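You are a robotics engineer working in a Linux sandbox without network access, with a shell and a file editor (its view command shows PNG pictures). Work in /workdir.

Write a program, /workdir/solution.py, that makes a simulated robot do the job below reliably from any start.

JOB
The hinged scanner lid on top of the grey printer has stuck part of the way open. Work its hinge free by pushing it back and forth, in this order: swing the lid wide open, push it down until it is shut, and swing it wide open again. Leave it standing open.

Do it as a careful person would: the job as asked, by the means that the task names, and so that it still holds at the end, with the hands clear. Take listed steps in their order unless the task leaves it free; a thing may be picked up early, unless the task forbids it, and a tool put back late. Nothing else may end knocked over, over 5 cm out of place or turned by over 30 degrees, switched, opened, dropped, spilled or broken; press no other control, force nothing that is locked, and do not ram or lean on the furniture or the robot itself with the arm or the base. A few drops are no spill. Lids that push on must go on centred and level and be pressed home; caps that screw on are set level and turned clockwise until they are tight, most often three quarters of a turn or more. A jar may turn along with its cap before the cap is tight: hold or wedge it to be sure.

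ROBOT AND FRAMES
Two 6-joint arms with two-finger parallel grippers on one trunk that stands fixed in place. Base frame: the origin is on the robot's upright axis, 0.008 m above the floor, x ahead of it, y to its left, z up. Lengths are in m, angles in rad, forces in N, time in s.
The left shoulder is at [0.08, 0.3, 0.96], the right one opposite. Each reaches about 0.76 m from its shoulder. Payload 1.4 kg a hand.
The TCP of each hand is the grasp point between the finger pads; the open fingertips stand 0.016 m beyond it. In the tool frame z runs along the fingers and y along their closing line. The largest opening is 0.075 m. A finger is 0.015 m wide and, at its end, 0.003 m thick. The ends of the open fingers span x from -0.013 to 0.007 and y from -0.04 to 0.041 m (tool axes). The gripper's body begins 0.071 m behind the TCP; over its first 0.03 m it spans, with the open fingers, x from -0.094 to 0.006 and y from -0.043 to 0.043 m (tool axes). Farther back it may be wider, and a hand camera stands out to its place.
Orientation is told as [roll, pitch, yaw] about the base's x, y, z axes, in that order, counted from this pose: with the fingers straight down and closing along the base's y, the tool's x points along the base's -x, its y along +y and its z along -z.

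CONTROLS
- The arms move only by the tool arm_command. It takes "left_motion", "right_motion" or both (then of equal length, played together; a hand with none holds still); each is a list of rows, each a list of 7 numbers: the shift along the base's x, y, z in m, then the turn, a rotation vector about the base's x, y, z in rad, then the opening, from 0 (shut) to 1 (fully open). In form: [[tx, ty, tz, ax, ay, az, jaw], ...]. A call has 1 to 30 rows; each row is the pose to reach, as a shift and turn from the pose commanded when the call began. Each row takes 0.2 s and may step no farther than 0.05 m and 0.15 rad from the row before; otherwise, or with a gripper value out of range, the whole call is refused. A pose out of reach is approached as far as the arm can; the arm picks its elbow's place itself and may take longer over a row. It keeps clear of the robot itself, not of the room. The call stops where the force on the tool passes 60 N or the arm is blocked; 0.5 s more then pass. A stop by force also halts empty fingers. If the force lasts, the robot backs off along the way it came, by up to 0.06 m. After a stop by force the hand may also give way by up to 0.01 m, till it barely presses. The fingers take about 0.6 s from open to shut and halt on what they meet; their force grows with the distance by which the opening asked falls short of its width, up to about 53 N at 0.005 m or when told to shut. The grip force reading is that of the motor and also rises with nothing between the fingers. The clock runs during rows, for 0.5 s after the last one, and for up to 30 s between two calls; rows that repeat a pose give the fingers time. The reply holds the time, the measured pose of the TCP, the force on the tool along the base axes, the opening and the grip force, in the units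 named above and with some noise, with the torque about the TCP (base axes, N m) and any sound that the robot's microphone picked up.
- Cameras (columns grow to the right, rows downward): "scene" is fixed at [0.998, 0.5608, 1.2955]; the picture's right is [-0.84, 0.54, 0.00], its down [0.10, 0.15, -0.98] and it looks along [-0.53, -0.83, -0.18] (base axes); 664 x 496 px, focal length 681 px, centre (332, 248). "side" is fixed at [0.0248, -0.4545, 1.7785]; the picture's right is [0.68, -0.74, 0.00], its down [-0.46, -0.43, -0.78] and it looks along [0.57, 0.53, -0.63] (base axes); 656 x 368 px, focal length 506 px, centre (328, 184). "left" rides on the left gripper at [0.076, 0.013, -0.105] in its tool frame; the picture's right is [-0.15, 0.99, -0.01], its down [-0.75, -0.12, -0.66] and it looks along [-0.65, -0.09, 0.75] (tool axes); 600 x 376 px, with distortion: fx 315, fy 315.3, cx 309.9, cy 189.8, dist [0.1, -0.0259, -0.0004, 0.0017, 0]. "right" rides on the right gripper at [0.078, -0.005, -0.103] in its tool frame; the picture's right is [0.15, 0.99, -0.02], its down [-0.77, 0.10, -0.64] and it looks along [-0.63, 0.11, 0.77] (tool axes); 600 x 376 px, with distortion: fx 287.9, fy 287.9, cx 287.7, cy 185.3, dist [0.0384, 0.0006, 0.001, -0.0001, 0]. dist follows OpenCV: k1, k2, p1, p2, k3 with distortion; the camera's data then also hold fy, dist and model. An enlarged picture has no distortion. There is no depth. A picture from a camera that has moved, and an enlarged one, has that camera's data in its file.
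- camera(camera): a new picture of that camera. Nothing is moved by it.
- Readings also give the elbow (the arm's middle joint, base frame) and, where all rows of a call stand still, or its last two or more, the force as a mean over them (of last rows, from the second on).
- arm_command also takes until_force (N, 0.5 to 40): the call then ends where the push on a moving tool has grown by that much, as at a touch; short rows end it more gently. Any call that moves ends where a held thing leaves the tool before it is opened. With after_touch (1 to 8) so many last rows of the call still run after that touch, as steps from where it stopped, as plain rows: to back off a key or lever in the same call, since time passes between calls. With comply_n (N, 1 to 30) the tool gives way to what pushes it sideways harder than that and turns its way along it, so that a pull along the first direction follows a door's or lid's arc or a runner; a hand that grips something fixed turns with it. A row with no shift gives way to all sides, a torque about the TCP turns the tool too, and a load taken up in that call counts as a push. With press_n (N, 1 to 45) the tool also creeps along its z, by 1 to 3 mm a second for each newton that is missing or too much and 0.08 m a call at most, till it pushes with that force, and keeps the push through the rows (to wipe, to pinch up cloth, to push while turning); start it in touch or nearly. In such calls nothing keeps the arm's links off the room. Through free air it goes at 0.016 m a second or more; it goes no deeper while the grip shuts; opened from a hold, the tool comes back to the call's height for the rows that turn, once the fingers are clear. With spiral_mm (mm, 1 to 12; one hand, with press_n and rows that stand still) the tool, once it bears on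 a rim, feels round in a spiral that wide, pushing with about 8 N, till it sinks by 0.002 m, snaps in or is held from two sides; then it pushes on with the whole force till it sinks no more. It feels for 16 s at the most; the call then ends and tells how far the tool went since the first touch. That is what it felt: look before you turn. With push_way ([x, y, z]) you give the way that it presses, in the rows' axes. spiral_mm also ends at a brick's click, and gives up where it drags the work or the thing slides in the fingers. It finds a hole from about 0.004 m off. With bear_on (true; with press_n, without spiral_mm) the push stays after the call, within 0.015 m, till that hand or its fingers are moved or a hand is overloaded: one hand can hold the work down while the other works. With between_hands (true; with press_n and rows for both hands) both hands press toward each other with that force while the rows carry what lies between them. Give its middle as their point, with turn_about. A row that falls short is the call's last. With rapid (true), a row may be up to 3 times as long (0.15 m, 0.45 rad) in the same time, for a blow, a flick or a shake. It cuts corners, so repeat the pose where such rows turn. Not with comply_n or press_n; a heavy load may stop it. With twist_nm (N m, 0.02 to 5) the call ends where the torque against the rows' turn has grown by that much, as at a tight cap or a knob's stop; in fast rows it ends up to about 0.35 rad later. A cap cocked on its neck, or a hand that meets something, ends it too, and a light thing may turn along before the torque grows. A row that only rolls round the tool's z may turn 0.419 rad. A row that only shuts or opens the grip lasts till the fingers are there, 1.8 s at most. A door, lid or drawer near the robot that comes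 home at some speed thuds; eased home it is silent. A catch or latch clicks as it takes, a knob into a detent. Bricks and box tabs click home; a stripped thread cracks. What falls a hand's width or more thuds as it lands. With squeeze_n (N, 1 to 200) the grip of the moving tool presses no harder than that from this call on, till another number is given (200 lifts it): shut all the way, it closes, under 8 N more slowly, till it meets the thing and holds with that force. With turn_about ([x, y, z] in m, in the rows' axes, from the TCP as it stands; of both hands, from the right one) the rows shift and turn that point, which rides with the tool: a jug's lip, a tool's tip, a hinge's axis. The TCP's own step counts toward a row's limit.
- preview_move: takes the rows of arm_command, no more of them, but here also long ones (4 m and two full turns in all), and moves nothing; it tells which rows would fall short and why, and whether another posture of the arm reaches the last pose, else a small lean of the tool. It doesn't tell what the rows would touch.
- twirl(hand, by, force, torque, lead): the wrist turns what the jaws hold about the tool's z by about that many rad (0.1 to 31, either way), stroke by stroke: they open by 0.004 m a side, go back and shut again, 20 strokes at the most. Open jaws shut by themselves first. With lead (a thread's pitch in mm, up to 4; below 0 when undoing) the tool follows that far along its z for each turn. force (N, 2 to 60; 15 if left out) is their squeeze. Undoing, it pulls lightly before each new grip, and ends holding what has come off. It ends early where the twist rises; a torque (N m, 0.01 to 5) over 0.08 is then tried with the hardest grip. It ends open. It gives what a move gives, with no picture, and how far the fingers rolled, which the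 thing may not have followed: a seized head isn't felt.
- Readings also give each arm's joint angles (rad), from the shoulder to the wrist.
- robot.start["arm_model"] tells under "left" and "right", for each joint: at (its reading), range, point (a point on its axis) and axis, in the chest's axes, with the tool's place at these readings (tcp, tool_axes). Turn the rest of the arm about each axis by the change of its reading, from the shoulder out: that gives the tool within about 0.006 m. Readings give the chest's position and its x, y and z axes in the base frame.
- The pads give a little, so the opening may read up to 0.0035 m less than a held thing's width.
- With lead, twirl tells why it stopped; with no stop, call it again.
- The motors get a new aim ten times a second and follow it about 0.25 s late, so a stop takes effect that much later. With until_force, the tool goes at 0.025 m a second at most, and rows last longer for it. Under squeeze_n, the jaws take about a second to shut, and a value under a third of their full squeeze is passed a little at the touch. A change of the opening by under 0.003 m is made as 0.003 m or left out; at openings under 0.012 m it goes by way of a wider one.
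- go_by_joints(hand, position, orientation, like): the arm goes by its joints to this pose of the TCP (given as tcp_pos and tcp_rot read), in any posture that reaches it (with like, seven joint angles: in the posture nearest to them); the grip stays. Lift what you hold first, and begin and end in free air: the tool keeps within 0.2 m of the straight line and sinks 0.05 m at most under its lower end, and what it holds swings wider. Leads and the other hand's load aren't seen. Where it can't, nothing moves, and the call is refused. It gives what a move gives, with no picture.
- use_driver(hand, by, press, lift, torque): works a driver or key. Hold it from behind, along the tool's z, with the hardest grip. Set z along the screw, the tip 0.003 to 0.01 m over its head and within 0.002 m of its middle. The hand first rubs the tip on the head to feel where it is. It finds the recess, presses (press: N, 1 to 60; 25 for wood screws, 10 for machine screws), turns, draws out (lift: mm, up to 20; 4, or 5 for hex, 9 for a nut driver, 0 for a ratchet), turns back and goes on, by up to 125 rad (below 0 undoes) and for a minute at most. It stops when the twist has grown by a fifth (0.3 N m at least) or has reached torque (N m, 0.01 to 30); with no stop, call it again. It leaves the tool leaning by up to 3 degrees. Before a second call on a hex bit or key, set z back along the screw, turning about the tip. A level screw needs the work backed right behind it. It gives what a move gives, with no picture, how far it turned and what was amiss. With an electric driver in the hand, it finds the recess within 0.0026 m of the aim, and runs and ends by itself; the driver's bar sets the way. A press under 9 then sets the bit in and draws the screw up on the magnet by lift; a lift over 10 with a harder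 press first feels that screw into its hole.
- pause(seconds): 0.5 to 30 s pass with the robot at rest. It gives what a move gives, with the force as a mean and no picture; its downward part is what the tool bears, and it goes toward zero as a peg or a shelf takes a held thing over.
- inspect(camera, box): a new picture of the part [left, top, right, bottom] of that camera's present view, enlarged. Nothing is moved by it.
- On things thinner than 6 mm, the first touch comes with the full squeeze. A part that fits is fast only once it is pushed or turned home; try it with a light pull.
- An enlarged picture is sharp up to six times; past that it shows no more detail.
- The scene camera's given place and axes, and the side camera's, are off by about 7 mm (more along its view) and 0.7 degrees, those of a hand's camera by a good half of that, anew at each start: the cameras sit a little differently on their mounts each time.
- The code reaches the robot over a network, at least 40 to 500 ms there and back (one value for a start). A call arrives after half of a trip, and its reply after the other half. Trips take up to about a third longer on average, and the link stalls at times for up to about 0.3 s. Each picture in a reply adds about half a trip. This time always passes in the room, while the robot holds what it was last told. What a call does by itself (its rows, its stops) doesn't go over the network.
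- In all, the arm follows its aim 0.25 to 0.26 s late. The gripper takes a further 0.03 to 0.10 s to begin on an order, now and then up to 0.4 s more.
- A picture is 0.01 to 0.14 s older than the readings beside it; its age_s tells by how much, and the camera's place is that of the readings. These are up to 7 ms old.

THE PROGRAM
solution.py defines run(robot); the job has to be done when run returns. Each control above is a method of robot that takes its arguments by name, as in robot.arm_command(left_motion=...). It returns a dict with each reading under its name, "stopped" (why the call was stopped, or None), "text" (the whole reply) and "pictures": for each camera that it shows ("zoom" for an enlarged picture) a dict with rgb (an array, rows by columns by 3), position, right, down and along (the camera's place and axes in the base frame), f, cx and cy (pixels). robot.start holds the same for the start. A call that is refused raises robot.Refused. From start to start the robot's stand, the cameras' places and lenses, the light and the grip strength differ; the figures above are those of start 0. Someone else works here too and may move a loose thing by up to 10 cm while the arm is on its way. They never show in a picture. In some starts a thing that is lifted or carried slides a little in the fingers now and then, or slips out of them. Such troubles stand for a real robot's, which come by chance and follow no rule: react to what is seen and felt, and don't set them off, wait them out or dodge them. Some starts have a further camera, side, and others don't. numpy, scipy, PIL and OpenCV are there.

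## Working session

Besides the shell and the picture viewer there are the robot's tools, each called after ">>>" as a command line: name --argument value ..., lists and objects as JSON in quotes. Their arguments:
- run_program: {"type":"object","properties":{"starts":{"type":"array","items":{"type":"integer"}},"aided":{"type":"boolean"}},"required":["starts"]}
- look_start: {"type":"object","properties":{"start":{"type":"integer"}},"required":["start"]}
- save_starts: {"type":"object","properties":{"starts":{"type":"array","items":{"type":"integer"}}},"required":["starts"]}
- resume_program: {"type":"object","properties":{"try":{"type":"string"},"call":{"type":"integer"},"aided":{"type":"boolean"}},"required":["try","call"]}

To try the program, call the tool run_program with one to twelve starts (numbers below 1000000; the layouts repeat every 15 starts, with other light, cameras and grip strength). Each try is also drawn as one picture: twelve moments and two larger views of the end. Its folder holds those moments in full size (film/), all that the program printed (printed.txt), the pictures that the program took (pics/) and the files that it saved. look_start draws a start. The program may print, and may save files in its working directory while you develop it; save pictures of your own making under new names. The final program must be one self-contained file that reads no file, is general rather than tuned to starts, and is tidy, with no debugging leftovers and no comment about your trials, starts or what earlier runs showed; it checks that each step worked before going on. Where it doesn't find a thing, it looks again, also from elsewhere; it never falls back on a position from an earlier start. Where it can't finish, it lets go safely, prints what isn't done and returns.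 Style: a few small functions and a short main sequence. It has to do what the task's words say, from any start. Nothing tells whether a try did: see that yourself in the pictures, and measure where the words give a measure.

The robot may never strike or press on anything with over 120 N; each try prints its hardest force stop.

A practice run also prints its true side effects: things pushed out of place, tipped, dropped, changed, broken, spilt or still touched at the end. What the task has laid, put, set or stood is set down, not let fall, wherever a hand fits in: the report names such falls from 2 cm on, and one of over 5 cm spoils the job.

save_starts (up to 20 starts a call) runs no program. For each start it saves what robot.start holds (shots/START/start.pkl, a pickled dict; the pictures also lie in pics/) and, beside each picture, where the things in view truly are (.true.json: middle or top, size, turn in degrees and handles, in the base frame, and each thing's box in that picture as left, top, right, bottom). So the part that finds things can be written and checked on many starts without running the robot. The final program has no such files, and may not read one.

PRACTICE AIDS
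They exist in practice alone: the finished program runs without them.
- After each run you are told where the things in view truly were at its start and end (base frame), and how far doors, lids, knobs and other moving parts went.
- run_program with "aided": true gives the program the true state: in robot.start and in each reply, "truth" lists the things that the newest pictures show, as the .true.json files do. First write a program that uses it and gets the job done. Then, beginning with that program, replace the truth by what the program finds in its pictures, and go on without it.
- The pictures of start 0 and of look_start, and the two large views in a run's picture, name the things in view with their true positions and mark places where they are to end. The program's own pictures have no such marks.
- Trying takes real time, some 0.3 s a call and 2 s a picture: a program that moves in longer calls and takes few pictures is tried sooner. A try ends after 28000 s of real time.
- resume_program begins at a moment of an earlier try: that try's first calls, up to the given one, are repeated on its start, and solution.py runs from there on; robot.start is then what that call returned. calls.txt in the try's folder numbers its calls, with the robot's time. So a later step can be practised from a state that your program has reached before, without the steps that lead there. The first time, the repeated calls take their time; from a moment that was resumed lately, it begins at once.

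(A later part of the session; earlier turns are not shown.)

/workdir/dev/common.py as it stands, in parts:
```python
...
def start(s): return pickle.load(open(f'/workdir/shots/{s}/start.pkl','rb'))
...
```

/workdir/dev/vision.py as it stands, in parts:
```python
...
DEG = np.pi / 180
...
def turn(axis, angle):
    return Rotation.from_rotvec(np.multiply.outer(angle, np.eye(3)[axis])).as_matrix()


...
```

View /workdir/pics/fit.png

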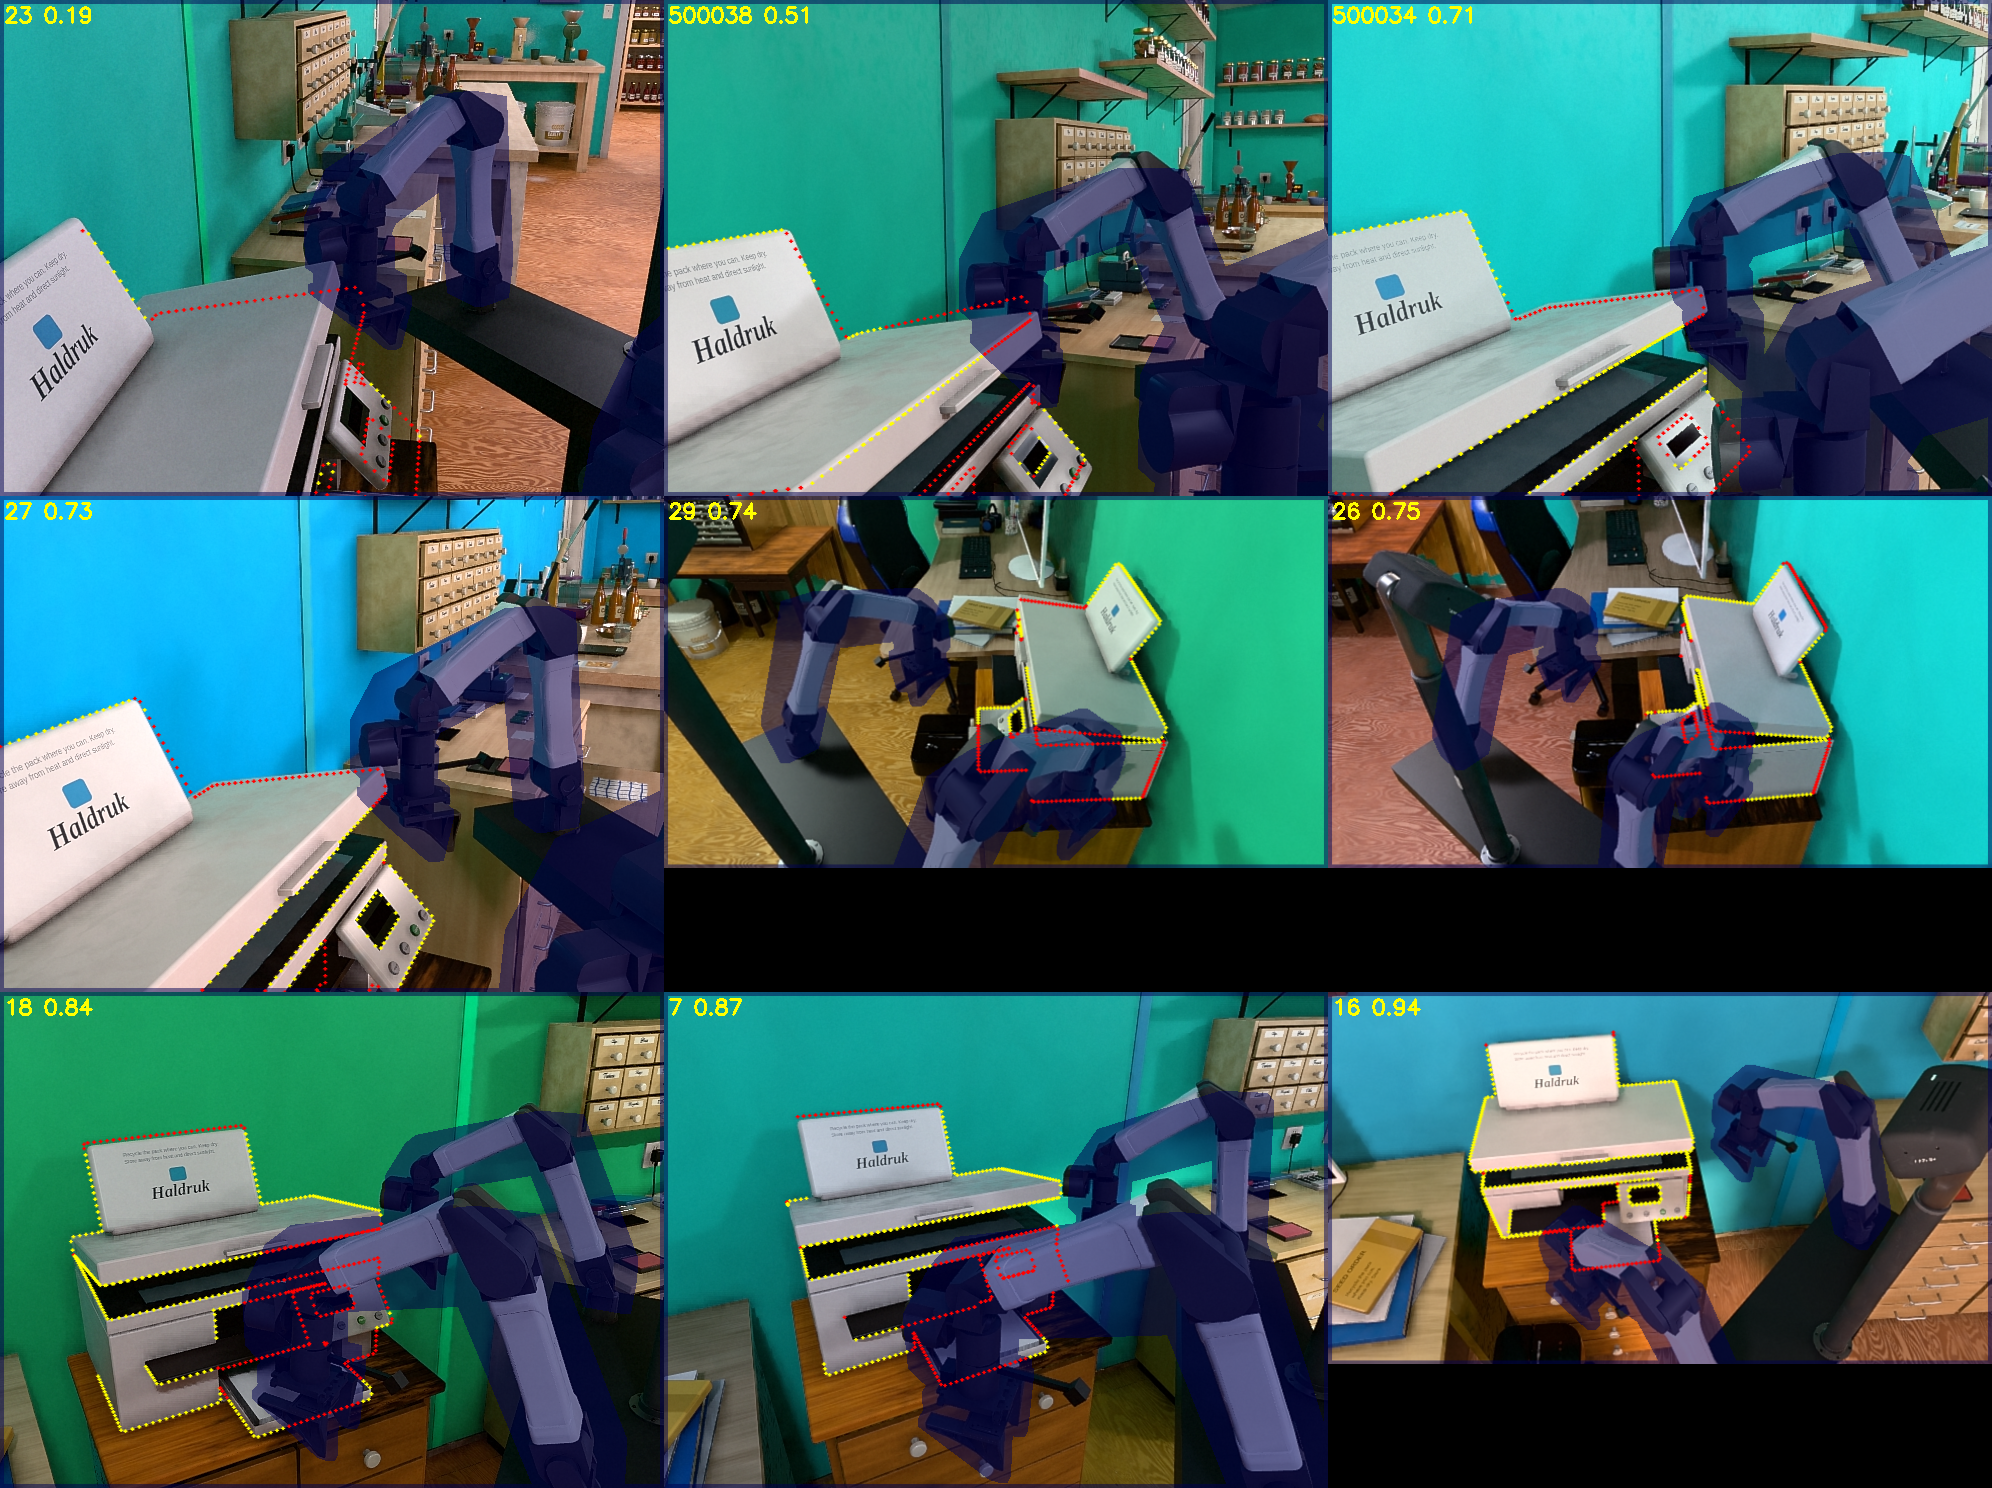

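```bash
cd /workdir; cat > dev/arm.py <<'E'


# ---------------------------------------------------------------- the arm

LOWER_TIP, UPPER_TIP = np.array([0, -.0375, .016]), np.array([0, .0375, .016])
TCP = np.zeros(3)
JOINTS = [0, 1, 3, 4, 5, 6]
JOINT_MARGIN = 0.12


class Failure(Exception):
    """A step of the job could not be done."""


class Arm:
    """One arm. Its joints are soft, so their commanded angles are kept apart from the read ones."""

    def __init__(self, robot, side):
        self.robot, self.side, self.jaw = robot, side, 1.0
        self.model = {k: np.array(v, float) for k, v in robot.start["arm_model"][side].items()}
        self.low, self.high = (self.model["range"][JOINTS] + [JOINT_MARGIN, -JOINT_MARGIN]).T
        self.read(robot.start)
        self.aim = self.home = self.angles

    def read(self, reply):
        self.chest, self.chest_axes = np.array(reply["chest position"]), np.array(reply["chest axes"])
        self.angles = np.array(reply[self.side + "_joint angles"])[JOINTS]
        self.position = np.array(reply[self.side + "_tcp_pos"])
        self.axes = Rotation.from_euler("xyz", reply[self.side + "_tcp_rot"]).as_matrix() * [-1, 1, -1]
        self.force = np.array(reply[self.side + "_force"])
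        self.gap = reply[self.side + "_finger_gap"]

    def place(self, point):
        return self.position + self.axes @ point

    def forward(self, angles):
        """TCP, tool axes and the joints' places at these joint angles."""
        axes, shift, joints = self.chest_axes.T, self.chest, []
        for i, angle in zip(JOINTS, angles):
            point = self.model["point"][i]
            joints.append(shift + axes @ point)
            axes = axes @ cv2.Rodrigues(self.model["axis"][i] * (angle - self.model["at"][i]))[0]
            shift = joints[-1] - axes @ point
        return shift + axes @ self.model["tcp"], axes @ self.model["tool_axes"].T, joints

    def solve(self, position, axes, point=TCP, lead=0.0):
        """Joint angles that put a point of the tool there; the orientation gives way first."""
        def misfit(angles):
            tcp, tool, _ = self.forward(angles)
            return np.r_[40 * (tcp + tool @ point - position), (tool - axes).ravel()]

        low, high = self.low - np.minimum(lead, 0), self.high - np.maximum(lead, 0)
        result = least_squares(misfit, np.clip(self.angles, low, high), bounds=(low, high), xtol=1e-5)
        if np.linalg.norm(result.fun[:3]) / 40 > 0.01:
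            raise Failure("the printer is out of reach")
        return result.x

    def drive(self, aim, step=0.03, hold=1):
        """Take the commanded joint angles straight to aim."""
        (p0, r0, _), (p1, _, _) = self.forward(self.aim), self.forward(aim)
        count = int(max(np.linalg.norm(p1 - p0) / step, np.abs(aim - self.aim).sum() / 0.14)) + 1
        if count + hold > 30:
            self.drive((self.aim + aim) / 2, step, 0)
            return self.drive(aim, step, hold)
        poses = [self.forward(angles) for angles in np.linspace(self.aim, aim, count + 1)[1:]]
        rows = [np.r_[p - p0, Rotation.from_matrix(r @ r0.T).as_rotvec(), self.jaw].tolist() for p, r, _ in poses]
        reply = self.robot.arm_command(**{self.side + "_motion": rows + rows[-1:] * hold})
        self.read(reply)
        self.aim = self.angles if reply["stopped"] else aim
        if reply["stopped"]:
            raise Failure(f"the arm was stopped ({reply['stopped']})")

    def move(self, position, axes, point=TCP, step=0.03):
        """Move by what is missing to this pose, keeping the push that the joints now give."""
        lead = self.aim - self.angles
        self.drive(self.solve(position, axes, point, lead) + lead, step)

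    def shift(self, offset, step=0.01):
        position, axes, _ = self.forward(self.aim)
        self.drive(self.solve(position + offset, axes), step)

    def relax(self):
        self.drive(np.clip(self.angles, self.low, self.high), 0.015)

    def grip(self, jaw):
        self.jaw = jaw
        self.drive(self.aim, hold=5)

    def hand_hulls(self):
        """Corner points of convex shapes around the gripper's body and fingers."""
        hulls = [list(product((-.095, .008), (-.05, .05), (-.1, -.068)))]
        for s in (-1, 1):
            pad = s * (self.gap / 2 - .004)
            hulls.append([*product((-.008, .006), (pad, pad + s * .012), [.019]),
                          *product((-.095, .008), (pad, pad + s * .032), [-.068])])
        return [np.array(hull) @ self.axes.T + self.position for hull in hulls]

    def hulls(self):
        joints = [*self.forward(self.angles)[2][1:], self.place([-.044, 0, -.1])]
        cube = np.array(list(product((-.033, .033), repeat=3)))
        return [np.vstack([a + cube, b + cube]) for a, b in zip(joints, joints[1:])] + self.hand_hulls()
E
cat > dev/aided_job.py <<'E'

import pickle
np.set_printoptions(precision=3,suppress=True,linewidth=200)
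def tool(yaw,pitch): return turn(2,yaw)@turn(0,np.pi/2-pitch*DEG)
class J:
    def __init__(s,robot):
        s.robot=robot; s.arm=Arm(robot,'left'); s.other=Arm(robot,'right'); s.data=[]; s.look('scene'); s.look('side'); s.x0=s.x.copy()
    def look(s,c='left',tag=''):
        r=s.robot.camera(camera=c); l=[t for t in r['truth'] if t['name']=='printer scanner lid']
        if l:
            l=l[0]; P=np.array(l['pivot']); d=np.array(l['handles'][0])-P; s.x=np.r_[P,np.arctan2(-d[0],d[1]),l['now']*DEG,0,0,0]
        s.data.append(dict(c=c,tag=tag,pic=r['pictures'][c],x=s.x,hidden=s.arm.hand_hulls() if c=='left' else s.arm.hulls(),other=s.other.hulls(),pivot=s.arm.position if c=='left' else None,axes=s.arm.axes))
    def all(s,tag):
        for c in('scene','side','left'): s.look(c,tag)
        print('==',tag,'lid %.1f'%(s.x[4]/DEG),'mid',turn(2,s.x0[3]).T@(s.at([0,.2,0])-s.x0[:3])-[0,.2,0],'yaw %.1f'%((s.x[3]-s.x0[3])/DEG))
    def at(s,p,lid=0.): return s.x[:3]+turn(2,s.x[3])@turn(0,lid)@p
    def go(s,p,lid=0.,pitch=0,point=TCP,step=.03,yaw=0): s.arm.move(s.at(p,lid),tool(s.x[3]+yaw*DEG,pitch),point,step)
    def loc(s,point): return (s.arm.place(point)-s.x[:3])@turn(2,s.x[3])
    def F(s): return s.arm.force@turn(2,s.x[3])
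    def swing(s,point,spot,sign,pitch,until=None):
        def ang():
            p=s.loc(point); return np.arctan2(p[2],p[1])-np.arctan2(spot[2],spot[1])
        a0=s.x[4]; H=[ang()]
        for i in range(60):
            a=H[-1]+sign*2*DEG
            s.go(spot,a,pitch(a/DEG),point,.005); H.append(ang())
            print('  a %.1f'%(H[-1]/DEG),'tip',s.loc(point)@turn(0,H[-1]),'F',np.round(s.F(),1),'lead',np.round(s.arm.aim-s.arm.angles,2))
            if until and H[-1]>until: break
            if np.linalg.norm(s.F())>28: print('force'); break
            if len(H)>4 and sign*(H[-1]-H[-4])<1.2*DEG and sign*(H[-1]-a0)>5*DEG: break
        s.arm.relax(); print('  relaxed a %.1f'%(ang()/DEG),'F',np.round(s.F(),1))
    def open(s):
        a=s.x[4]
        s.go([0,.40,.018],a,-8); s.go([0,.37,.018],a,-8); s.look()
        s.go([0,.275,-.016],a,-8,LOWER_TIP,.015)
        s.swing(LOWER_TIP,np.array([0,.275,0]),1,lambda a:-4)
        s.all('open')
    def out(s):
        a=s.x[4]
        s.go([0,.285,-.012],a,-6,LOWER_TIP,.015); s.arm.shift(turn(2,s.x[3])@[0,.09,.01],.02); s.all('out')
def job(s):
    arm=s.arm
    arm.shift([0,0,.07],.03)
    s.go([.2,.6,.08],yaw=10); s.all('view')
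    s.open(); s.out()
    s.go([.035,.47,-.07],pitch=-15); s.go([.035,.44,-.09],pitch=-14); s.look()
    s.go([.035,.362,-.101],pitch=-12,step=.015); arm.grip(0); arm.relax(); print('gap',arm.gap)
    p0=s.loc(TCP)
    for i in range(30):
        d=(s.loc(TCP)-p0); print('  pull',d,np.round(s.F(),1),arm.gap)
        if d[1]>.045: break
        arm.shift(turn(2,s.x[3])@[0,min(.006,.047-d[1]),0],.003)
    arm.relax(); print('  pull',s.loc(TCP)-p0); arm.grip(1); s.all('pulled')
    s.go([.035,.44,-.085],pitch=-16,step=.015); s.look()
    s.open()
    s.go([0,.285,.055],s.x[4],-6,UPPER_TIP,.01)
    s.swing(UPPER_TIP,np.array([0,.285,.036]),-1,lambda a:np.clip(a-40,-35,-6)); s.all('shut')
    s.go([0,.36,.055],0,-30,UPPER_TIP,.015)
    s.go([0.01,.38,-.01],0,0,LOWER_TIP); s.look(); s.go([0.01,.345,-.01],0,0,LOWER_TIP); s.look()
    s.go([0.01,.32,-.018],0,0,LOWER_TIP,.01)
    for i in range(12):
        arm.shift(turn(2,s.x[3])@[0,-.003,0]); print('  touch',s.loc(LOWER_TIP),np.round(s.F(),1))
        if s.F()[1]>11: break
    s.all('touch')
    s.swing(LOWER_TIP,np.array([0.01,s.loc(LOWER_TIP)[1]+.011,.01]),1,lambda a:0,14*DEG); s.all('ajar')
    arm.shift(turn(2,s.x[3])@[0,.03,-.02])
    s.open(); s.out()
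    s.go([.2,.6,.08],yaw=10); s.all('end')
def run(robot):
    s=J(robot)
    try: job(s)
    finally: pickle.dump(s.data,open('data.pkl','wb'))
E
cat dev/vision.py dev/arm.py dev/aided_job.py > solution.py; python3 -c "
import solution as S,pickle,numpy as np
class R: start=pickle.load(open('shots/5/start.pkl','rb'))
a=S.Arm(R,'left'); print(a.forward(a.angles)[:2],a.position,a.axes); print(S.tool(0,-10))
print(a.solve(np.array([.6,.28,1.04]),S.tool(.95,0)))
"
```

```text
(array([0.396, 0.297, 0.885]), array([[-1.   ,  0.01 , -0.002],
       [ 0.01 ,  1.   , -0.007],
       [ 0.002, -0.007, -1.   ]])) [0.397 0.297 0.885] [[-1.     0.011 -0.002]
 [ 0.011  1.    -0.007]
 [ 0.002 -0.007 -1.   ]]
[[ 1.     0.     0.   ]
 [ 0.    -0.174 -0.985]
 [ 0.     0.985 -0.174]]
[-0.108  0.376  2.149 -0.955  0.842 -1.571]
```

>>> run_program --starts '[5]' --aided true

```text
start 5: the program ran to its end; ended at 279 s after 229 calls; force stops 0; side effects: none; picture: runs/008_start5/film.png
truly, at the start (base frame, m): printer scanner lid middle [0.792, -0.183, 1.032], turned to 13.3 degrees (shut 0.0, open 36.0); printer clean button middle [0.448, -0.177, 0.868], slid to -0.0 (shut 0.0, open 0.003); printer copy button middle [0.477, -0.149, 0.868], slid to -0.0 (shut 0.0, open 0.003); printer scan button middle [0.509, -0.118, 0.868], slid to -0.0 (shut 0.0, open 0.003); printer power button middle [0.542, -0.086, 0.868], slid to -0.0 (shut 0.0, open 0.003); dresser top right drawer middle [0.546, -0.181, 0.594], slid to 0.0 (shut 0.0, open 0.304); paper stack middle [0.632, -0.108, 0.749], turned -136.0 degrees; printer paper tray middle [0.64, -0.116, 0.737], slid to 0.0 (shut 0.0, open 0.17); shredder mode dial middle [0.536, 0.287, 0.465], turned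 to 0.0 degrees (shut 0.0, open 120.0)
truly, at the end (base frame, m): printer scanner lid middle [0.783, -0.178, 1.072], turned to 33.2 degrees (shut 0.0, open 36.0); printer clean button middle [0.417, -0.167, 0.868], slid to -0.0 (shut 0.0, open 0.003); printer copy button middle [0.444, -0.138, 0.868], slid to -0.0 (shut 0.0, open 0.003); printer scan button middle [0.475, -0.105, 0.868], slid to -0.0 (shut 0.0, open 0.003); printer power button middle [0.506, -0.072, 0.868], slid to -0.0 (shut 0.0, open 0.003); paper stack middle [0.597, -0.089, 0.749], turned -133.0 degrees; printer paper tray middle [0.605, -0.096, 0.737], slid to 0.0007 (shut 0.0, open 0.17); dresser top right drawer middle [0.546, -0.181, 0.594], slid to 0.0 (shut 0.0, open 0.304)
truly, parts that move: printer scanner lid turns from 0 (shut) to 36 (open) degrees: 13.3 at the start, 2.4 to 33.2 on the way, 33.2 at the end; printer clean button slides from 0 (shut) to 3 (open) mm: -0 at the start, -0 to -0 on the way, -0 at the end; printer copy button slides from 0 (shut) to 3 (open) mm: -0 at the start, -0 to -0 on the way, -0 at the end; printer scan button slides from 0 (shut) to 3 (open) mm: -0 at the start, -0 to -0 on the way, -0 at the end; printer power button slides from 0 (shut) to 3 (open) mm: -0 at the start, -0 to -0 on the way, -0 at the end; dresser top right drawer slides from 0 (shut) to 304 (open) mm: 0 at the start, 0 to 0 on the way, 0 at the end; printer paper tray slides from 0 (shut) to 170 (open) mm: 0 at the start, 0 to 0.7 on the way, 0.7 at the end; shredder mode dial turns from 0 (shut) to 120 (open) degrees: 0 at the start, 0 to 0 on the way, 0 at the end
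.8] lead [ 0.   -0.02 -0.04 -0.08 -0.01 -0.01]
  a 14.4 tip [-0.     0.274  0.   ] F [-0.8  7.2 -4.2] lead [ 0.   -0.02 -0.04 -0.1  -0.01 -0.02]
  a 14.5 tip [-0.001  0.274  0.   ] F [-1.4  9.7 -4.2] lead [ 0.   -0.02 -0.04 -0.12 -0.01 -0.03]
  a 14.5 tip [-0.001  0.274 -0.   ] F [-0.9  9.2 -4.8] lead [ 0.   -0.03 -0.05 -0.14 -0.01 -0.03]
  a 14.7 tip [0.    0.274 0.   ] F [-1.8 11.  -6.3] lead [ 0.   -0.03 -0.05 -0.16 -0.01 -0.03]
  a 14.7 tip [-0.     0.274  0.   ] F [-1.7 10.9 -6.5] lead [ 0.   -0.03 -0.06 -0.18 -0.01 -0.04]
  a 14.8 tip [ 0.     0.274 -0.   ] F [-1.6 10.  -6. ] lead [ 0.   -0.04 -0.06 -0.2  -0.02 -0.04]
  a 14.9 tip [-0.     0.274  0.   ] F [-2.  13.7 -6.3] lead [ 0.   -0.04 -0.07 -0.22 -0.02 -0.04]
  a 15.1 tip [-0.     0.274 -0.   ] F [-0.6  7.  -6.6] lead [ 0.   -0.04 -0.07 -0.24 -0.02 -0.04]
  a 15.1 tip [-0.     0.273  0.   ] F [-2.8 14.7 -8. ] lead [ 0.01 -0.05 -0.07 -0.26 -0.02 -0.05]
  a 15.2 tip [ 0.     0.273 -0.   ] F [-3.1 13.3 -7.1] lead [ 0.01 -0.05 -0.07 -0.29 -0.02 -0.05]
  a 16.3 tip [-0.     0.273 -0.   ] F [-2.5 12.9 -7.2] lead [ 0.01 -0.06 -0.07 -0.29 -0.03 -0.06]
  a 17.6 tip [-0.     0.274  0.   ] F [ -2.3  15.1 -10.3] lead [ 0.01 -0.06 -0.08 -0.28 -0.02 -0.06]
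  a 19.4 tip [-0.     0.274 -0.   ] F [ -2.2  13.5 -10.8] lead [ 0.01 -0.06 -0.09 -0.26 -0.02 -0.06]
  a 21.6 tip [0.    0.274 0.   ] F [-2.2 12.2 -9.9] lead [ 0.01 -0.06 -0.09 -0.25 -0.02 -0.06]
  a 23.4 tip [-0.     0.275  0.   ] F [ -0.7  11.4 -11.9] lead [ 0.01 -0.06 -0.09 -0.26 -0.02 -0.05]
  a 25.6 tip [0.    0.275 0.   ] F [ -0.4  10.4 -11.1] lead [ 0.01 -0.07 -0.08 -0.27 -0.02 -0.05]
  a 27.1 tip [ 0.     0.276 -0.   ] F [ -1.4  14.6 -13.9] lead [ 0.01 -0.06 -0.09 -0.27 -0.02 -0.05]
  a 29.2 tip [0.    0.276 0.   ] F [ -1.4  16.7 -13.5] lead [ 0.01 -0.06 -0.09 -0.26 -0.01 -0.05]
  a 31.8 tip [ 0.     0.276 -0.   ] F [ -0.6  13.2 -12.8] lead [ 0.01 -0.06 -0.09 -0.26 -0.01 -0.06]
  a 33.6 tip [ 0.     0.276 -0.   ] F [ -1.5  16.3 -13.9] lead [ 0.01 -0.06 -0.1  -0.26 -0.02 -0.05]
  a 33.7 tip [0.    0.276 0.   ] F [ -1.4  14.8 -10. ] lead [ 0.01 -0.05 -0.07 -0.34 -0.03 -0.06]
  a 33.7 tip [0.001 0.275 0.   ] F [-2.3 13.3 -5.5] lead [ 0.01 -0.04 -0.07 -0.4  -0.04 -0.07]
  a 33.8 tip [ 0.     0.275 -0.   ] F [-2.7 21.7 -6. ] lead [ 0.01 -0.03 -0.07 -0.46 -0.05 -0.08]
  relaxed a 32.0 F [-1.  -0.1 -0.4]
== open lid 33.2 mid [-0.008  0.04   0.   ] yaw 2.7
== out lid 33.2 mid [-0.008  0.04   0.   ] yaw 2.7
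== end lid 33.2 mid [-0.008  0.04   0.   ] yaw 2.7
```

```bash
cd /workdir; sed 's/  */ /g' runs/007_start5/printed.txt | awk '/^ a /{n++; if(n%2) next} {print}'
```

```text
sed: can't read runs/007_start5/printed.txt: No such file or directory
```

```bash
cd /workdir && ls runs && cat dev/vision.py && cat dev/arm.py && cat dev/aided_job.py
```

```text
002_start12
002_start3
003_start12
003_start3
004_start3
005_start13
005_start3
006_start3
006_start5
008_start5
from collections import namedtuple
from itertools import product

import cv2
import numpy as np
from scipy.ndimage import map_coordinates
from scipy.optimize import least_squares
from scipy.spatial import cKDTree
from scipy.spatial.transform import Rotation

DEG = np.pi / 180

# ---------------------------------------------------------------- the printer's shape
# Printer frame: origin in the middle of the hinge, x along the hinge (to the left as
# seen from the front), y towards the front, z up. The lid's frame turns about x.

Block = namedtuple("Block", "low high tilt light on_lid")
BLOCKS = {
    "lid": Block((-.275, .010, .000), (.275, .310, .036), 0, True, True),
    "lid underside": Block((-.272, .013, -.001), (.272, .307, .001), 0, False, True),
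    "tab": Block((-.060, .310, .010), (.060, .328, .018), 0, True, True),
    "paper support": Block((-.105, .066, .044), (.225, .082, .222), 17, True, True),
    "scanner bed": Block((-.270, .000, -.011), (.270, .298, -.005), 0, False, False),
    "scanner frame": Block((-.274, -.004, -.037), (.274, .302, -.011), 0, True, False),
    "left column": Block((.085, -.004, -.236), (.274, .306, -.038), 0, True, False),
    "right column": Block((-.274, -.004, -.236), (-.185, .300, -.038), 0, True, False),
    "bay": Block((-.185, .000, -.236), (.085, .240, -.037), 0, False, False),
    "bay ceiling": Block((-.185, .000, -.038), (.085, .299, -.036), 0, False, False),
    "output shelf": Block((-.030, .270, -.108), (.220, .391, -.100), 6, False, False),
    "control panel": Block((-.255, .290, -.085), (-.075, .398, -.069), -46, True, False),
    "screen": Block((-.187, .312, -.062), (-.103, .360, -.058), -46, False, False),
    "paper tray": Block((-.172, .240, -.230), (.072, .444, -.208), 0, True, False),
}


def turn(axis, angle):
    return Rotation.from_rotvec(np.multiply.outer(angle, np.eye(3)[axis])).as_matrix()


def unit(vectors):
    return vectors / (np.linalg.norm(vectors, axis=-1, keepdims=True) + 1e-12)


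def block_frame(block, lid):
    """Middle, axes and half size of a block in the printer frame."""
    swing = turn(0, lid * block.on_lid)
    low, high = np.array(block.low), np.array(block.high)
    return swing @ (low + high) / 2, swing @ turn(0, block.tilt * DEG), (high - low) / 2


def edge_samples(spacing=0.012):
    """Points along all edges of the shut printer: places, directions, on the lid or not."""
    samples = []
    for block in BLOCKS.values():
        middle, axes, half = block_frame(block, 0.0)
        for axis, a, b in product(range(3), (-1, 1), (-1, 1)):
            count = int(2 * half[axis] / spacing)
            for i in range(count):
                corner = np.roll([(2 * i + 1) / count - 1, a, b], axis)
                samples.append((middle + axes @ (corner * half), axes[:, axis], block.on_lid))
    return [np.array(column) for column in zip(*samples)]


def cast(eye, rays, lid):
    """For each ray: how far the printer is, and whether it is light grey there."""
    nearest, light = np.full(len(rays), np.inf), np.zeros(len(rays), bool)
    for block in BLOCKS.values():
        middle, axes, half = block_frame(block, lid)
        start, way = (eye - middle) @ axes, rays @ axes + 1e-12
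        a, b = (-half - start) / way, (half - start) / way
        enter, leave = np.minimum(a, b).max(1), np.maximum(a, b).min(1)
        hit = (enter > 0) & (enter < leave) & (enter < nearest)
        nearest[hit], light[hit] = enter[hit], block.light
    return nearest, light


# ---------------------------------------------------------------- finding it in a picture
# A state is: hinge x, y, z, yaw, lid angle, and the camera's error as a rotation vector.

EDGES = edge_samples()
DIRECTIONS = 24


class View:
    """One picture, reduced to the outlines of its light grey regions."""

    def __init__(self, picture, hidden, pivot=None):
        self.eye = np.array(picture["position"])
        self.pivot = self.eye if pivot is None else pivot
        self.axes = np.column_stack([picture[k] for k in ("right", "down", "along")])
        self.focal = np.array([picture["f"], picture.get("fy", picture["f"])])
        self.centre = np.array([picture["cx"], picture["cy"]])
        white = picture["rgb"].min(axis=2).astype(np.float32)
        if "dist" in picture:
            lens = np.vstack([np.column_stack([np.diag(self.focal), self.centre]), [0, 0, 1]])
            maps = cv2.initUndistortRectifyMap(lens, np.array(picture["dist"], float), None, lens,
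                                               white.shape[::-1], cv2.CV_32FC1)
            white = cv2.remap(white, *maps, cv2.INTER_LINEAR, borderValue=-255)
        free = (white >= 0).astype(np.uint8)
        for points in hidden:
            if ((points - self.eye) @ self.axes[:, 2]).min() > 0.01:
                cv2.fillConvexPoly(free, cv2.convexHull(self.pixels(points).astype(np.int32)), 0)
        self.free = cv2.erode(free, np.ones((9, 9)), borderValue=0) > 0
        self.find_outlines(np.maximum(white, 0))

    def find_outlines(self, white):
        white = cv2.GaussianBlur(white, (0, 0), 1.0)
        slope = np.dstack([cv2.Sobel(white, cv2.CV_32F, *d) for d in ((1, 0), (0, 1))]) / 8
        relative = (400 * slope / np.sqrt(white + 20)[..., None]).astype(np.int16)
        found = cv2.Canny(relative[..., 0].copy(), relative[..., 1].copy(), 120, 240, L2gradient=True)
        rows, columns = np.nonzero((found > 0) & self.free)
        spots, self.normals = np.column_stack([columns, rows]), unit(slope[rows, columns])
        strength = np.linalg.norm(slope, axis=2)
        a, b, c = (map_coordinates(strength, (spots + k * self.normals).T[::-1], order=1) for k in (-1, 0, 1))
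        offset = np.clip(0.5 * (c - a) / np.maximum(2 * b - a - c, 1e-3), -1, 1)
        self.spots = spots + offset[:, None] * self.normals
        self.tree = cKDTree(np.hstack([self.spots, 8 * self.normals]))
        self.distance = np.empty((DIRECTIONS, *white.shape), np.float32)
        for k in range(DIRECTIONS):
            angle = 2 * np.pi * k / DIRECTIONS
            alike = self.normals @ [np.cos(angle), np.sin(angle)] > np.cos(16 * DEG)
            blank = np.ones(white.shape, np.uint8)
            blank[rows[alike], columns[alike]] = 0
            self.distance[k] = np.where(self.free, cv2.distanceTransform(blank, cv2.DIST_L2, 3), 1e3)

    def pixels(self, points):
        local = (points - self.eye) @ self.axes
        return self.centre + self.focal * local[..., :2] / np.maximum(local[..., 2:], 1e-3)

    def cells(self, pixels):
        cell = np.clip(np.rint(pixels), 0, np.array(self.free.shape[::-1]) - 1).astype(int)
        return cell[..., 1], cell[..., 0]

    def project(self, states, outline):
        """Pixels of the outline, and its normals towards the light side, for many states."""
        places, ways, on_lid = outline
        points, on_lid = np.vstack([places, places + 0.002 * ways]), np.tile(on_lid, 2)
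        error = Rotation.from_rotvec(states[:, 5:]).as_matrix()
        points = np.where(on_lid[:, None], points @ turn(0, -states[:, 4]), points)
        points = (points @ turn(2, -states[:, 3]) + states[:, None, :3] - self.pivot) @ error + self.pivot
        here, ahead = np.split(self.pixels(points), 2, axis=1)
        return here, unit(ahead - here)[..., ::-1] * [-1, 1]

    def outline(self, state):
        """The edge samples that part light grey from anything else, as seen from here."""
        places, ways, on_lid = EDGES
        eye = Rotation.from_rotvec(state[5:]).apply(self.eye - self.pivot) + self.pivot
        eye = (eye - state[:3]) @ turn(2, state[3])
        at, along = (np.where(on_lid[:, None], a @ turn(0, -state[4]), a) for a in (places, ways))
        rays, depth = unit(at - eye), np.linalg.norm(at - eye, axis=1)
        aside = unit(np.cross(rays, along)) * 0.3 / self.focal[0]
        (far_a, light_a), (far_b, light_b) = (cast(eye, rays + s * aside, state[4]) for s in (1, -1))
        keep = (light_a != light_b) & (np.abs(np.minimum(far_a, far_b) - depth) < 0.006)
        return places[keep], np.where(light_a[:, None], ways, -ways)[keep], on_lid[keep]

    def match(self, states, outline, tolerance):
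        """For each state, how many of the samples lie on a like outline in the picture."""
        scores = []
        for some in np.array_split(states, 1 + len(states) // 500):
            pixels, normals = self.project(some, outline)
            k = np.rint(np.arctan2(normals[..., 1], normals[..., 0]) * DIRECTIONS / (2 * np.pi))
            miss = self.distance[(k.astype(int) % DIRECTIONS, *self.cells(pixels))]
            scores.append(np.maximum(1 - miss / tolerance, 0).sum(axis=1))
        return np.concatenate(scores)

    def refine(self, state, guess, spread):
        """Pull the model's outline onto the nearest outlines in the picture."""
        for reach in (12, 8, 6, 4, 3, 2.5):
            outline = self.outline(state)
            pixels, normals = (a[0] for a in self.project(state[None], outline))
            miss, index = self.tree.query(np.hstack([pixels, 8 * normals]))
            near = (miss < reach) & self.free[self.cells(pixels)]
            paired, index = [a[near] for a in outline], index[near]

            def misfit(change):
                moved = self.project((guess + change * spread)[None], paired)[0][0]
                across = ((moved - self.spots[index]) * normals[near]).sum(axis=1)
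                return np.r_[across / (1 + (4 * across / reach) ** 2) ** 0.35 / 2, change]

            state = guess + spread * least_squares(misfit, (state - guess) / spread, method="lm", max_nfev=60).x
        return state

    def agreement(self, state):
        """Share of the printer's outline in view that the picture confirms, and its amount."""
        pixels, normals = (a[0] for a in self.project(state[None], self.outline(state)))
        seen = self.free[self.cells(pixels)]
        confirmed = (self.tree.query(np.hstack([pixels, 8 * normals]))[0] < 2.2) & seen
        return confirmed.sum() / max(seen.sum(), 60), confirmed.sum()

    def locate(self, guess, spread, tries=6000):
        """The state near the guess that explains the picture best, and its agreement."""
        random = np.random.default_rng(0)
        outline = [a[::2] for a in self.outline(guess)]
        states = guess + spread * random.normal(size=(tries, 8))
        for tolerance in (40, 30, 22, 16, 12, 9):
            score = self.match(states, outline, tolerance) - 0.3 * (((states - guess) / spread) ** 2).sum(axis=1)
            best = states[np.argsort(-score)[:tries // 40]]
            a, b, c = best[random.integers(len(best), size=(3, tries // 2))]
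            states = np.vstack([best, a + 0.5 * (b - c)])
        fits = [self.refine(state, guess, spread) for state in (guess, *best[:5])]
        state = max(fits, key=lambda s: np.prod(self.agreement(s)))
        return state, self.agreement(state)[0]


# ---------------------------------------------------------------- the arm

LOWER_TIP, UPPER_TIP = np.array([0, -.0375, .016]), np.array([0, .0375, .016])
TCP = np.zeros(3)
JOINTS = [0, 1, 3, 4, 5, 6]
JOINT_MARGIN = 0.12


class Failure(Exception):
    """A step of the job could not be done."""


class Arm:
    """One arm. Its joints are soft, so their commanded angles are kept apart from the read ones."""

    def __init__(self, robot, side):
        self.robot, self.side, self.jaw = robot, side, 1.0
        self.model = {k: np.array(v, float) for k, v in robot.start["arm_model"][side].items()}
        self.low, self.high = (self.model["range"][JOINTS] + [JOINT_MARGIN, -JOINT_MARGIN]).T
        self.read(robot.start)
        self.aim = self.home = self.angles

    def read(self, reply):
        self.chest, self.chest_axes = np.array(reply["chest position"]), np.array(reply["chest axes"])
        self.angles = np.array(reply[self.side + "_joint angles"])[JOINTS]
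        self.position = np.array(reply[self.side + "_tcp_pos"])
        self.axes = Rotation.from_euler("xyz", reply[self.side + "_tcp_rot"]).as_matrix() * [-1, 1, -1]
        self.force = np.array(reply[self.side + "_force"])
        self.gap = reply[self.side + "_finger_gap"]

    def place(self, point):
        return self.position + self.axes @ point

    def forward(self, angles):
        """TCP, tool axes and the joints' places at these joint angles."""
        axes, shift, joints = self.chest_axes.T, self.chest, []
        for i, angle in zip(JOINTS, angles):
            point = self.model["point"][i]
            joints.append(shift + axes @ point)
            axes = axes @ cv2.Rodrigues(self.model["axis"][i] * (angle - self.model["at"][i]))[0]
            shift = joints[-1] - axes @ point
        return shift + axes @ self.model["tcp"], axes @ self.model["tool_axes"].T, joints

    def solve(self, position, axes, point=TCP, lead=0.0):
        """Joint angles that put a point of the tool there; the orientation gives way first."""
        def misfit(angles):
            tcp, tool, _ = self.forward(angles)
            return np.r_[40 * (tcp + tool @ point - position), (tool - axes).ravel()]

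        low, high = self.low - np.minimum(lead, 0), self.high - np.maximum(lead, 0)
        result = least_squares(misfit, np.clip(self.angles, low, high), bounds=(low, high), xtol=1e-5)
        if np.linalg.norm(result.fun[:3]) / 40 > 0.01:
            raise Failure("the printer is out of reach")
        return result.x

    def drive(self, aim, step=0.03, hold=1):
        """Take the commanded joint angles straight to aim."""
        (p0, r0, _), (p1, _, _) = self.forward(self.aim), self.forward(aim)
        count = int(max(np.linalg.norm(p1 - p0) / step, np.abs(aim - self.aim).sum() / 0.14)) + 1
        if count + hold > 30:
            self.drive((self.aim + aim) / 2, step, 0)
            return self.drive(aim, step, hold)
        poses = [self.forward(angles) for angles in np.linspace(self.aim, aim, count + 1)[1:]]
        rows = [np.r_[p - p0, Rotation.from_matrix(r @ r0.T).as_rotvec(), self.jaw].tolist() for p, r, _ in poses]
        reply = self.robot.arm_command(**{self.side + "_motion": rows + rows[-1:] * hold})
        self.read(reply)
        self.aim = self.angles if reply["stopped"] else aim
        if reply["stopped"]:
            raise Failure(f"the arm was stopped ({reply['stopped']})")

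    def move(self, position, axes, point=TCP, step=0.03):
        """Move by what is missing to this pose, keeping the push that the joints now give."""
        lead = self.aim - self.angles
        self.drive(self.solve(position, axes, point, lead) + lead, step)

    def shift(self, offset, step=0.01):
        position, axes, _ = self.forward(self.aim)
        self.drive(self.solve(position + offset, axes), step)

    def relax(self):
        self.drive(np.clip(self.angles, self.low, self.high), 0.015)

    def grip(self, jaw):
        self.jaw = jaw
        self.drive(self.aim, hold=5)

    def hand_hulls(self):
        """Corner points of convex shapes around the gripper's body and fingers."""
        hulls = [list(product((-.095, .008), (-.05, .05), (-.1, -.068)))]
        for s in (-1, 1):
            pad = s * (self.gap / 2 - .004)
            hulls.append([*product((-.008, .006), (pad, pad + s * .012), [.019]),
                          *product((-.095, .008), (pad, pad + s * .032), [-.068])])
        return [np.array(hull) @ self.axes.T + self.position for hull in hulls]

    def hulls(self):
        joints = [*self.forward(self.angles)[2][1:], self.place([-.044, 0, -.1])]
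        cube = np.array(list(product((-.033, .033), repeat=3)))
        return [np.vstack([a + cube, b + cube]) for a, b in zip(joints, joints[1:])] + self.hand_hulls()

import pickle
np.set_printoptions(precision=3,suppress=True,linewidth=200)
def tool(yaw,pitch): return turn(2,yaw)@turn(0,np.pi/2-pitch*DEG)
class J:
    def __init__(s,robot):
        s.robot=robot; s.arm=Arm(robot,'left'); s.other=Arm(robot,'right'); s.data=[]; s.look('scene'); s.look('side'); s.x0=s.x.copy()
    def look(s,c='left',tag=''):
        r=s.robot.camera(camera=c); l=[t for t in r['truth'] if t['name']=='printer scanner lid']
        if l:
            l=l[0]; P=np.array(l['pivot']); d=np.array(l['handles'][0])-P; s.x=np.r_[P,np.arctan2(-d[0],d[1]),l['now']*DEG,0,0,0]
        s.data.append(dict(c=c,tag=tag,pic=r['pictures'][c],x=s.x,hidden=s.arm.hand_hulls() if c=='left' else s.arm.hulls(),other=s.other.hulls(),pivot=s.arm.position if c=='left' else None,axes=s.arm.axes))
    def all(s,tag):
        for c in('scene','side','left'): s.look(c,tag)
        print('==',tag,'lid %.1f'%(s.x[4]/DEG),'mid',turn(2,s.x0[3]).T@(s.at([0,.2,0])-s.x0[:3])-[0,.2,0],'yaw %.1f'%((s.x[3]-s.x0[3])/DEG))
    def at(s,p,lid=0.): return s.x[:3]+turn(2,s.x[3])@turn(0,lid)@p
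    def go(s,p,lid=0.,pitch=0,point=TCP,step=.03,yaw=0): s.arm.move(s.at(p,lid),tool(s.x[3]+yaw*DEG,pitch),point,step)
    def loc(s,point): return (s.arm.place(point)-s.x[:3])@turn(2,s.x[3])
    def F(s): return s.arm.force@turn(2,s.x[3])
    def swing(s,point,spot,sign,pitch,until=None):
        def ang():
            p=s.loc(point); return np.arctan2(p[2],p[1])-np.arctan2(spot[2],spot[1])
        a0=s.x[4]; H=[ang()]
        for i in range(60):
            a=H[-1]+sign*2*DEG
            s.go(spot,a,pitch(a/DEG),point,.005); H.append(ang())
            print('  a %.1f'%(H[-1]/DEG),'tip',s.loc(point)@turn(0,H[-1]),'F',np.round(s.F(),1),'lead',np.round(s.arm.aim-s.arm.angles,2))
            if until and H[-1]>until: break
            if np.linalg.norm(s.F())>28: print('force'); break
            if len(H)>4 and sign*(H[-1]-H[-4])<1.2*DEG and sign*(H[-1]-a0)>5*DEG: break
        s.arm.relax(); print('  relaxed a %.1f'%(ang()/DEG),'F',np.round(s.F(),1))
    def open(s):
        a=s.x[4]
        s.go([0,.40,.018],a,-8); s.go([0,.37,.018],a,-8); s.look()
        s.go([0,.275,-.016],a,-8,LOWER_TIP,.015)
        s.swing(LOWER_TIP,np.array([0,.275,0]),1,lambda a:-4)
        s.all('open')
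    def out(s):
        a=s.x[4]
        s.go([0,.285,-.012],a,-6,LOWER_TIP,.015); s.arm.shift(turn(2,s.x[3])@[0,.09,.01],.02); s.all('out')
def job(s):
    arm=s.arm
    arm.shift([0,0,.07],.03)
    s.go([.2,.6,.08],yaw=10); s.all('view')
    s.open(); s.out()
    s.go([.035,.47,-.07],pitch=-15); s.go([.035,.44,-.09],pitch=-14); s.look()
    s.go([.035,.362,-.101],pitch=-12,step=.015); arm.grip(0); arm.relax(); print('gap',arm.gap)
    p0=s.loc(TCP)
    for i in range(30):
        d=(s.loc(TCP)-p0); print('  pull',d,np.round(s.F(),1),arm.gap)
        if d[1]>.045: break
        arm.shift(turn(2,s.x[3])@[0,min(.006,.047-d[1]),0],.003)
    arm.relax(); print('  pull',s.loc(TCP)-p0); arm.grip(1); s.all('pulled')
    s.go([.035,.44,-.085],pitch=-16,step=.015); s.look()
    s.open()
    s.go([0,.285,.055],s.x[4],-6,UPPER_TIP,.01)
    s.swing(UPPER_TIP,np.array([0,.285,.036]),-1,lambda a:np.clip(a-40,-35,-6)); s.all('shut')
    s.go([0,.36,.055],0,-30,UPPER_TIP,.015)
    s.go([0.01,.38,-.01],0,0,LOWER_TIP); s.look(); s.go([0.01,.345,-.01],0,0,LOWER_TIP); s.look()
    s.go([0.01,.32,-.018],0,0,LOWER_TIP,.01)
    for i in range(12):
        arm.shift(turn(2,s.x[3])@[0,-.003,0]); print('  touch',s.loc(LOWER_TIP),np.round(s.F(),1))
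        if s.F()[1]>11: break
    s.all('touch')
    s.swing(LOWER_TIP,np.array([0.01,s.loc(LOWER_TIP)[1]+.011,.01]),1,lambda a:0,14*DEG); s.all('ajar')
    arm.shift(turn(2,s.x[3])@[0,.03,-.02])
    s.open(); s.out()
    s.go([.2,.6,.08],yaw=10); s.all('end')
def run(robot):
    s=J(robot)
    try: job(s)
    finally: pickle.dump(s.data,open('data.pkl','wb'))
```

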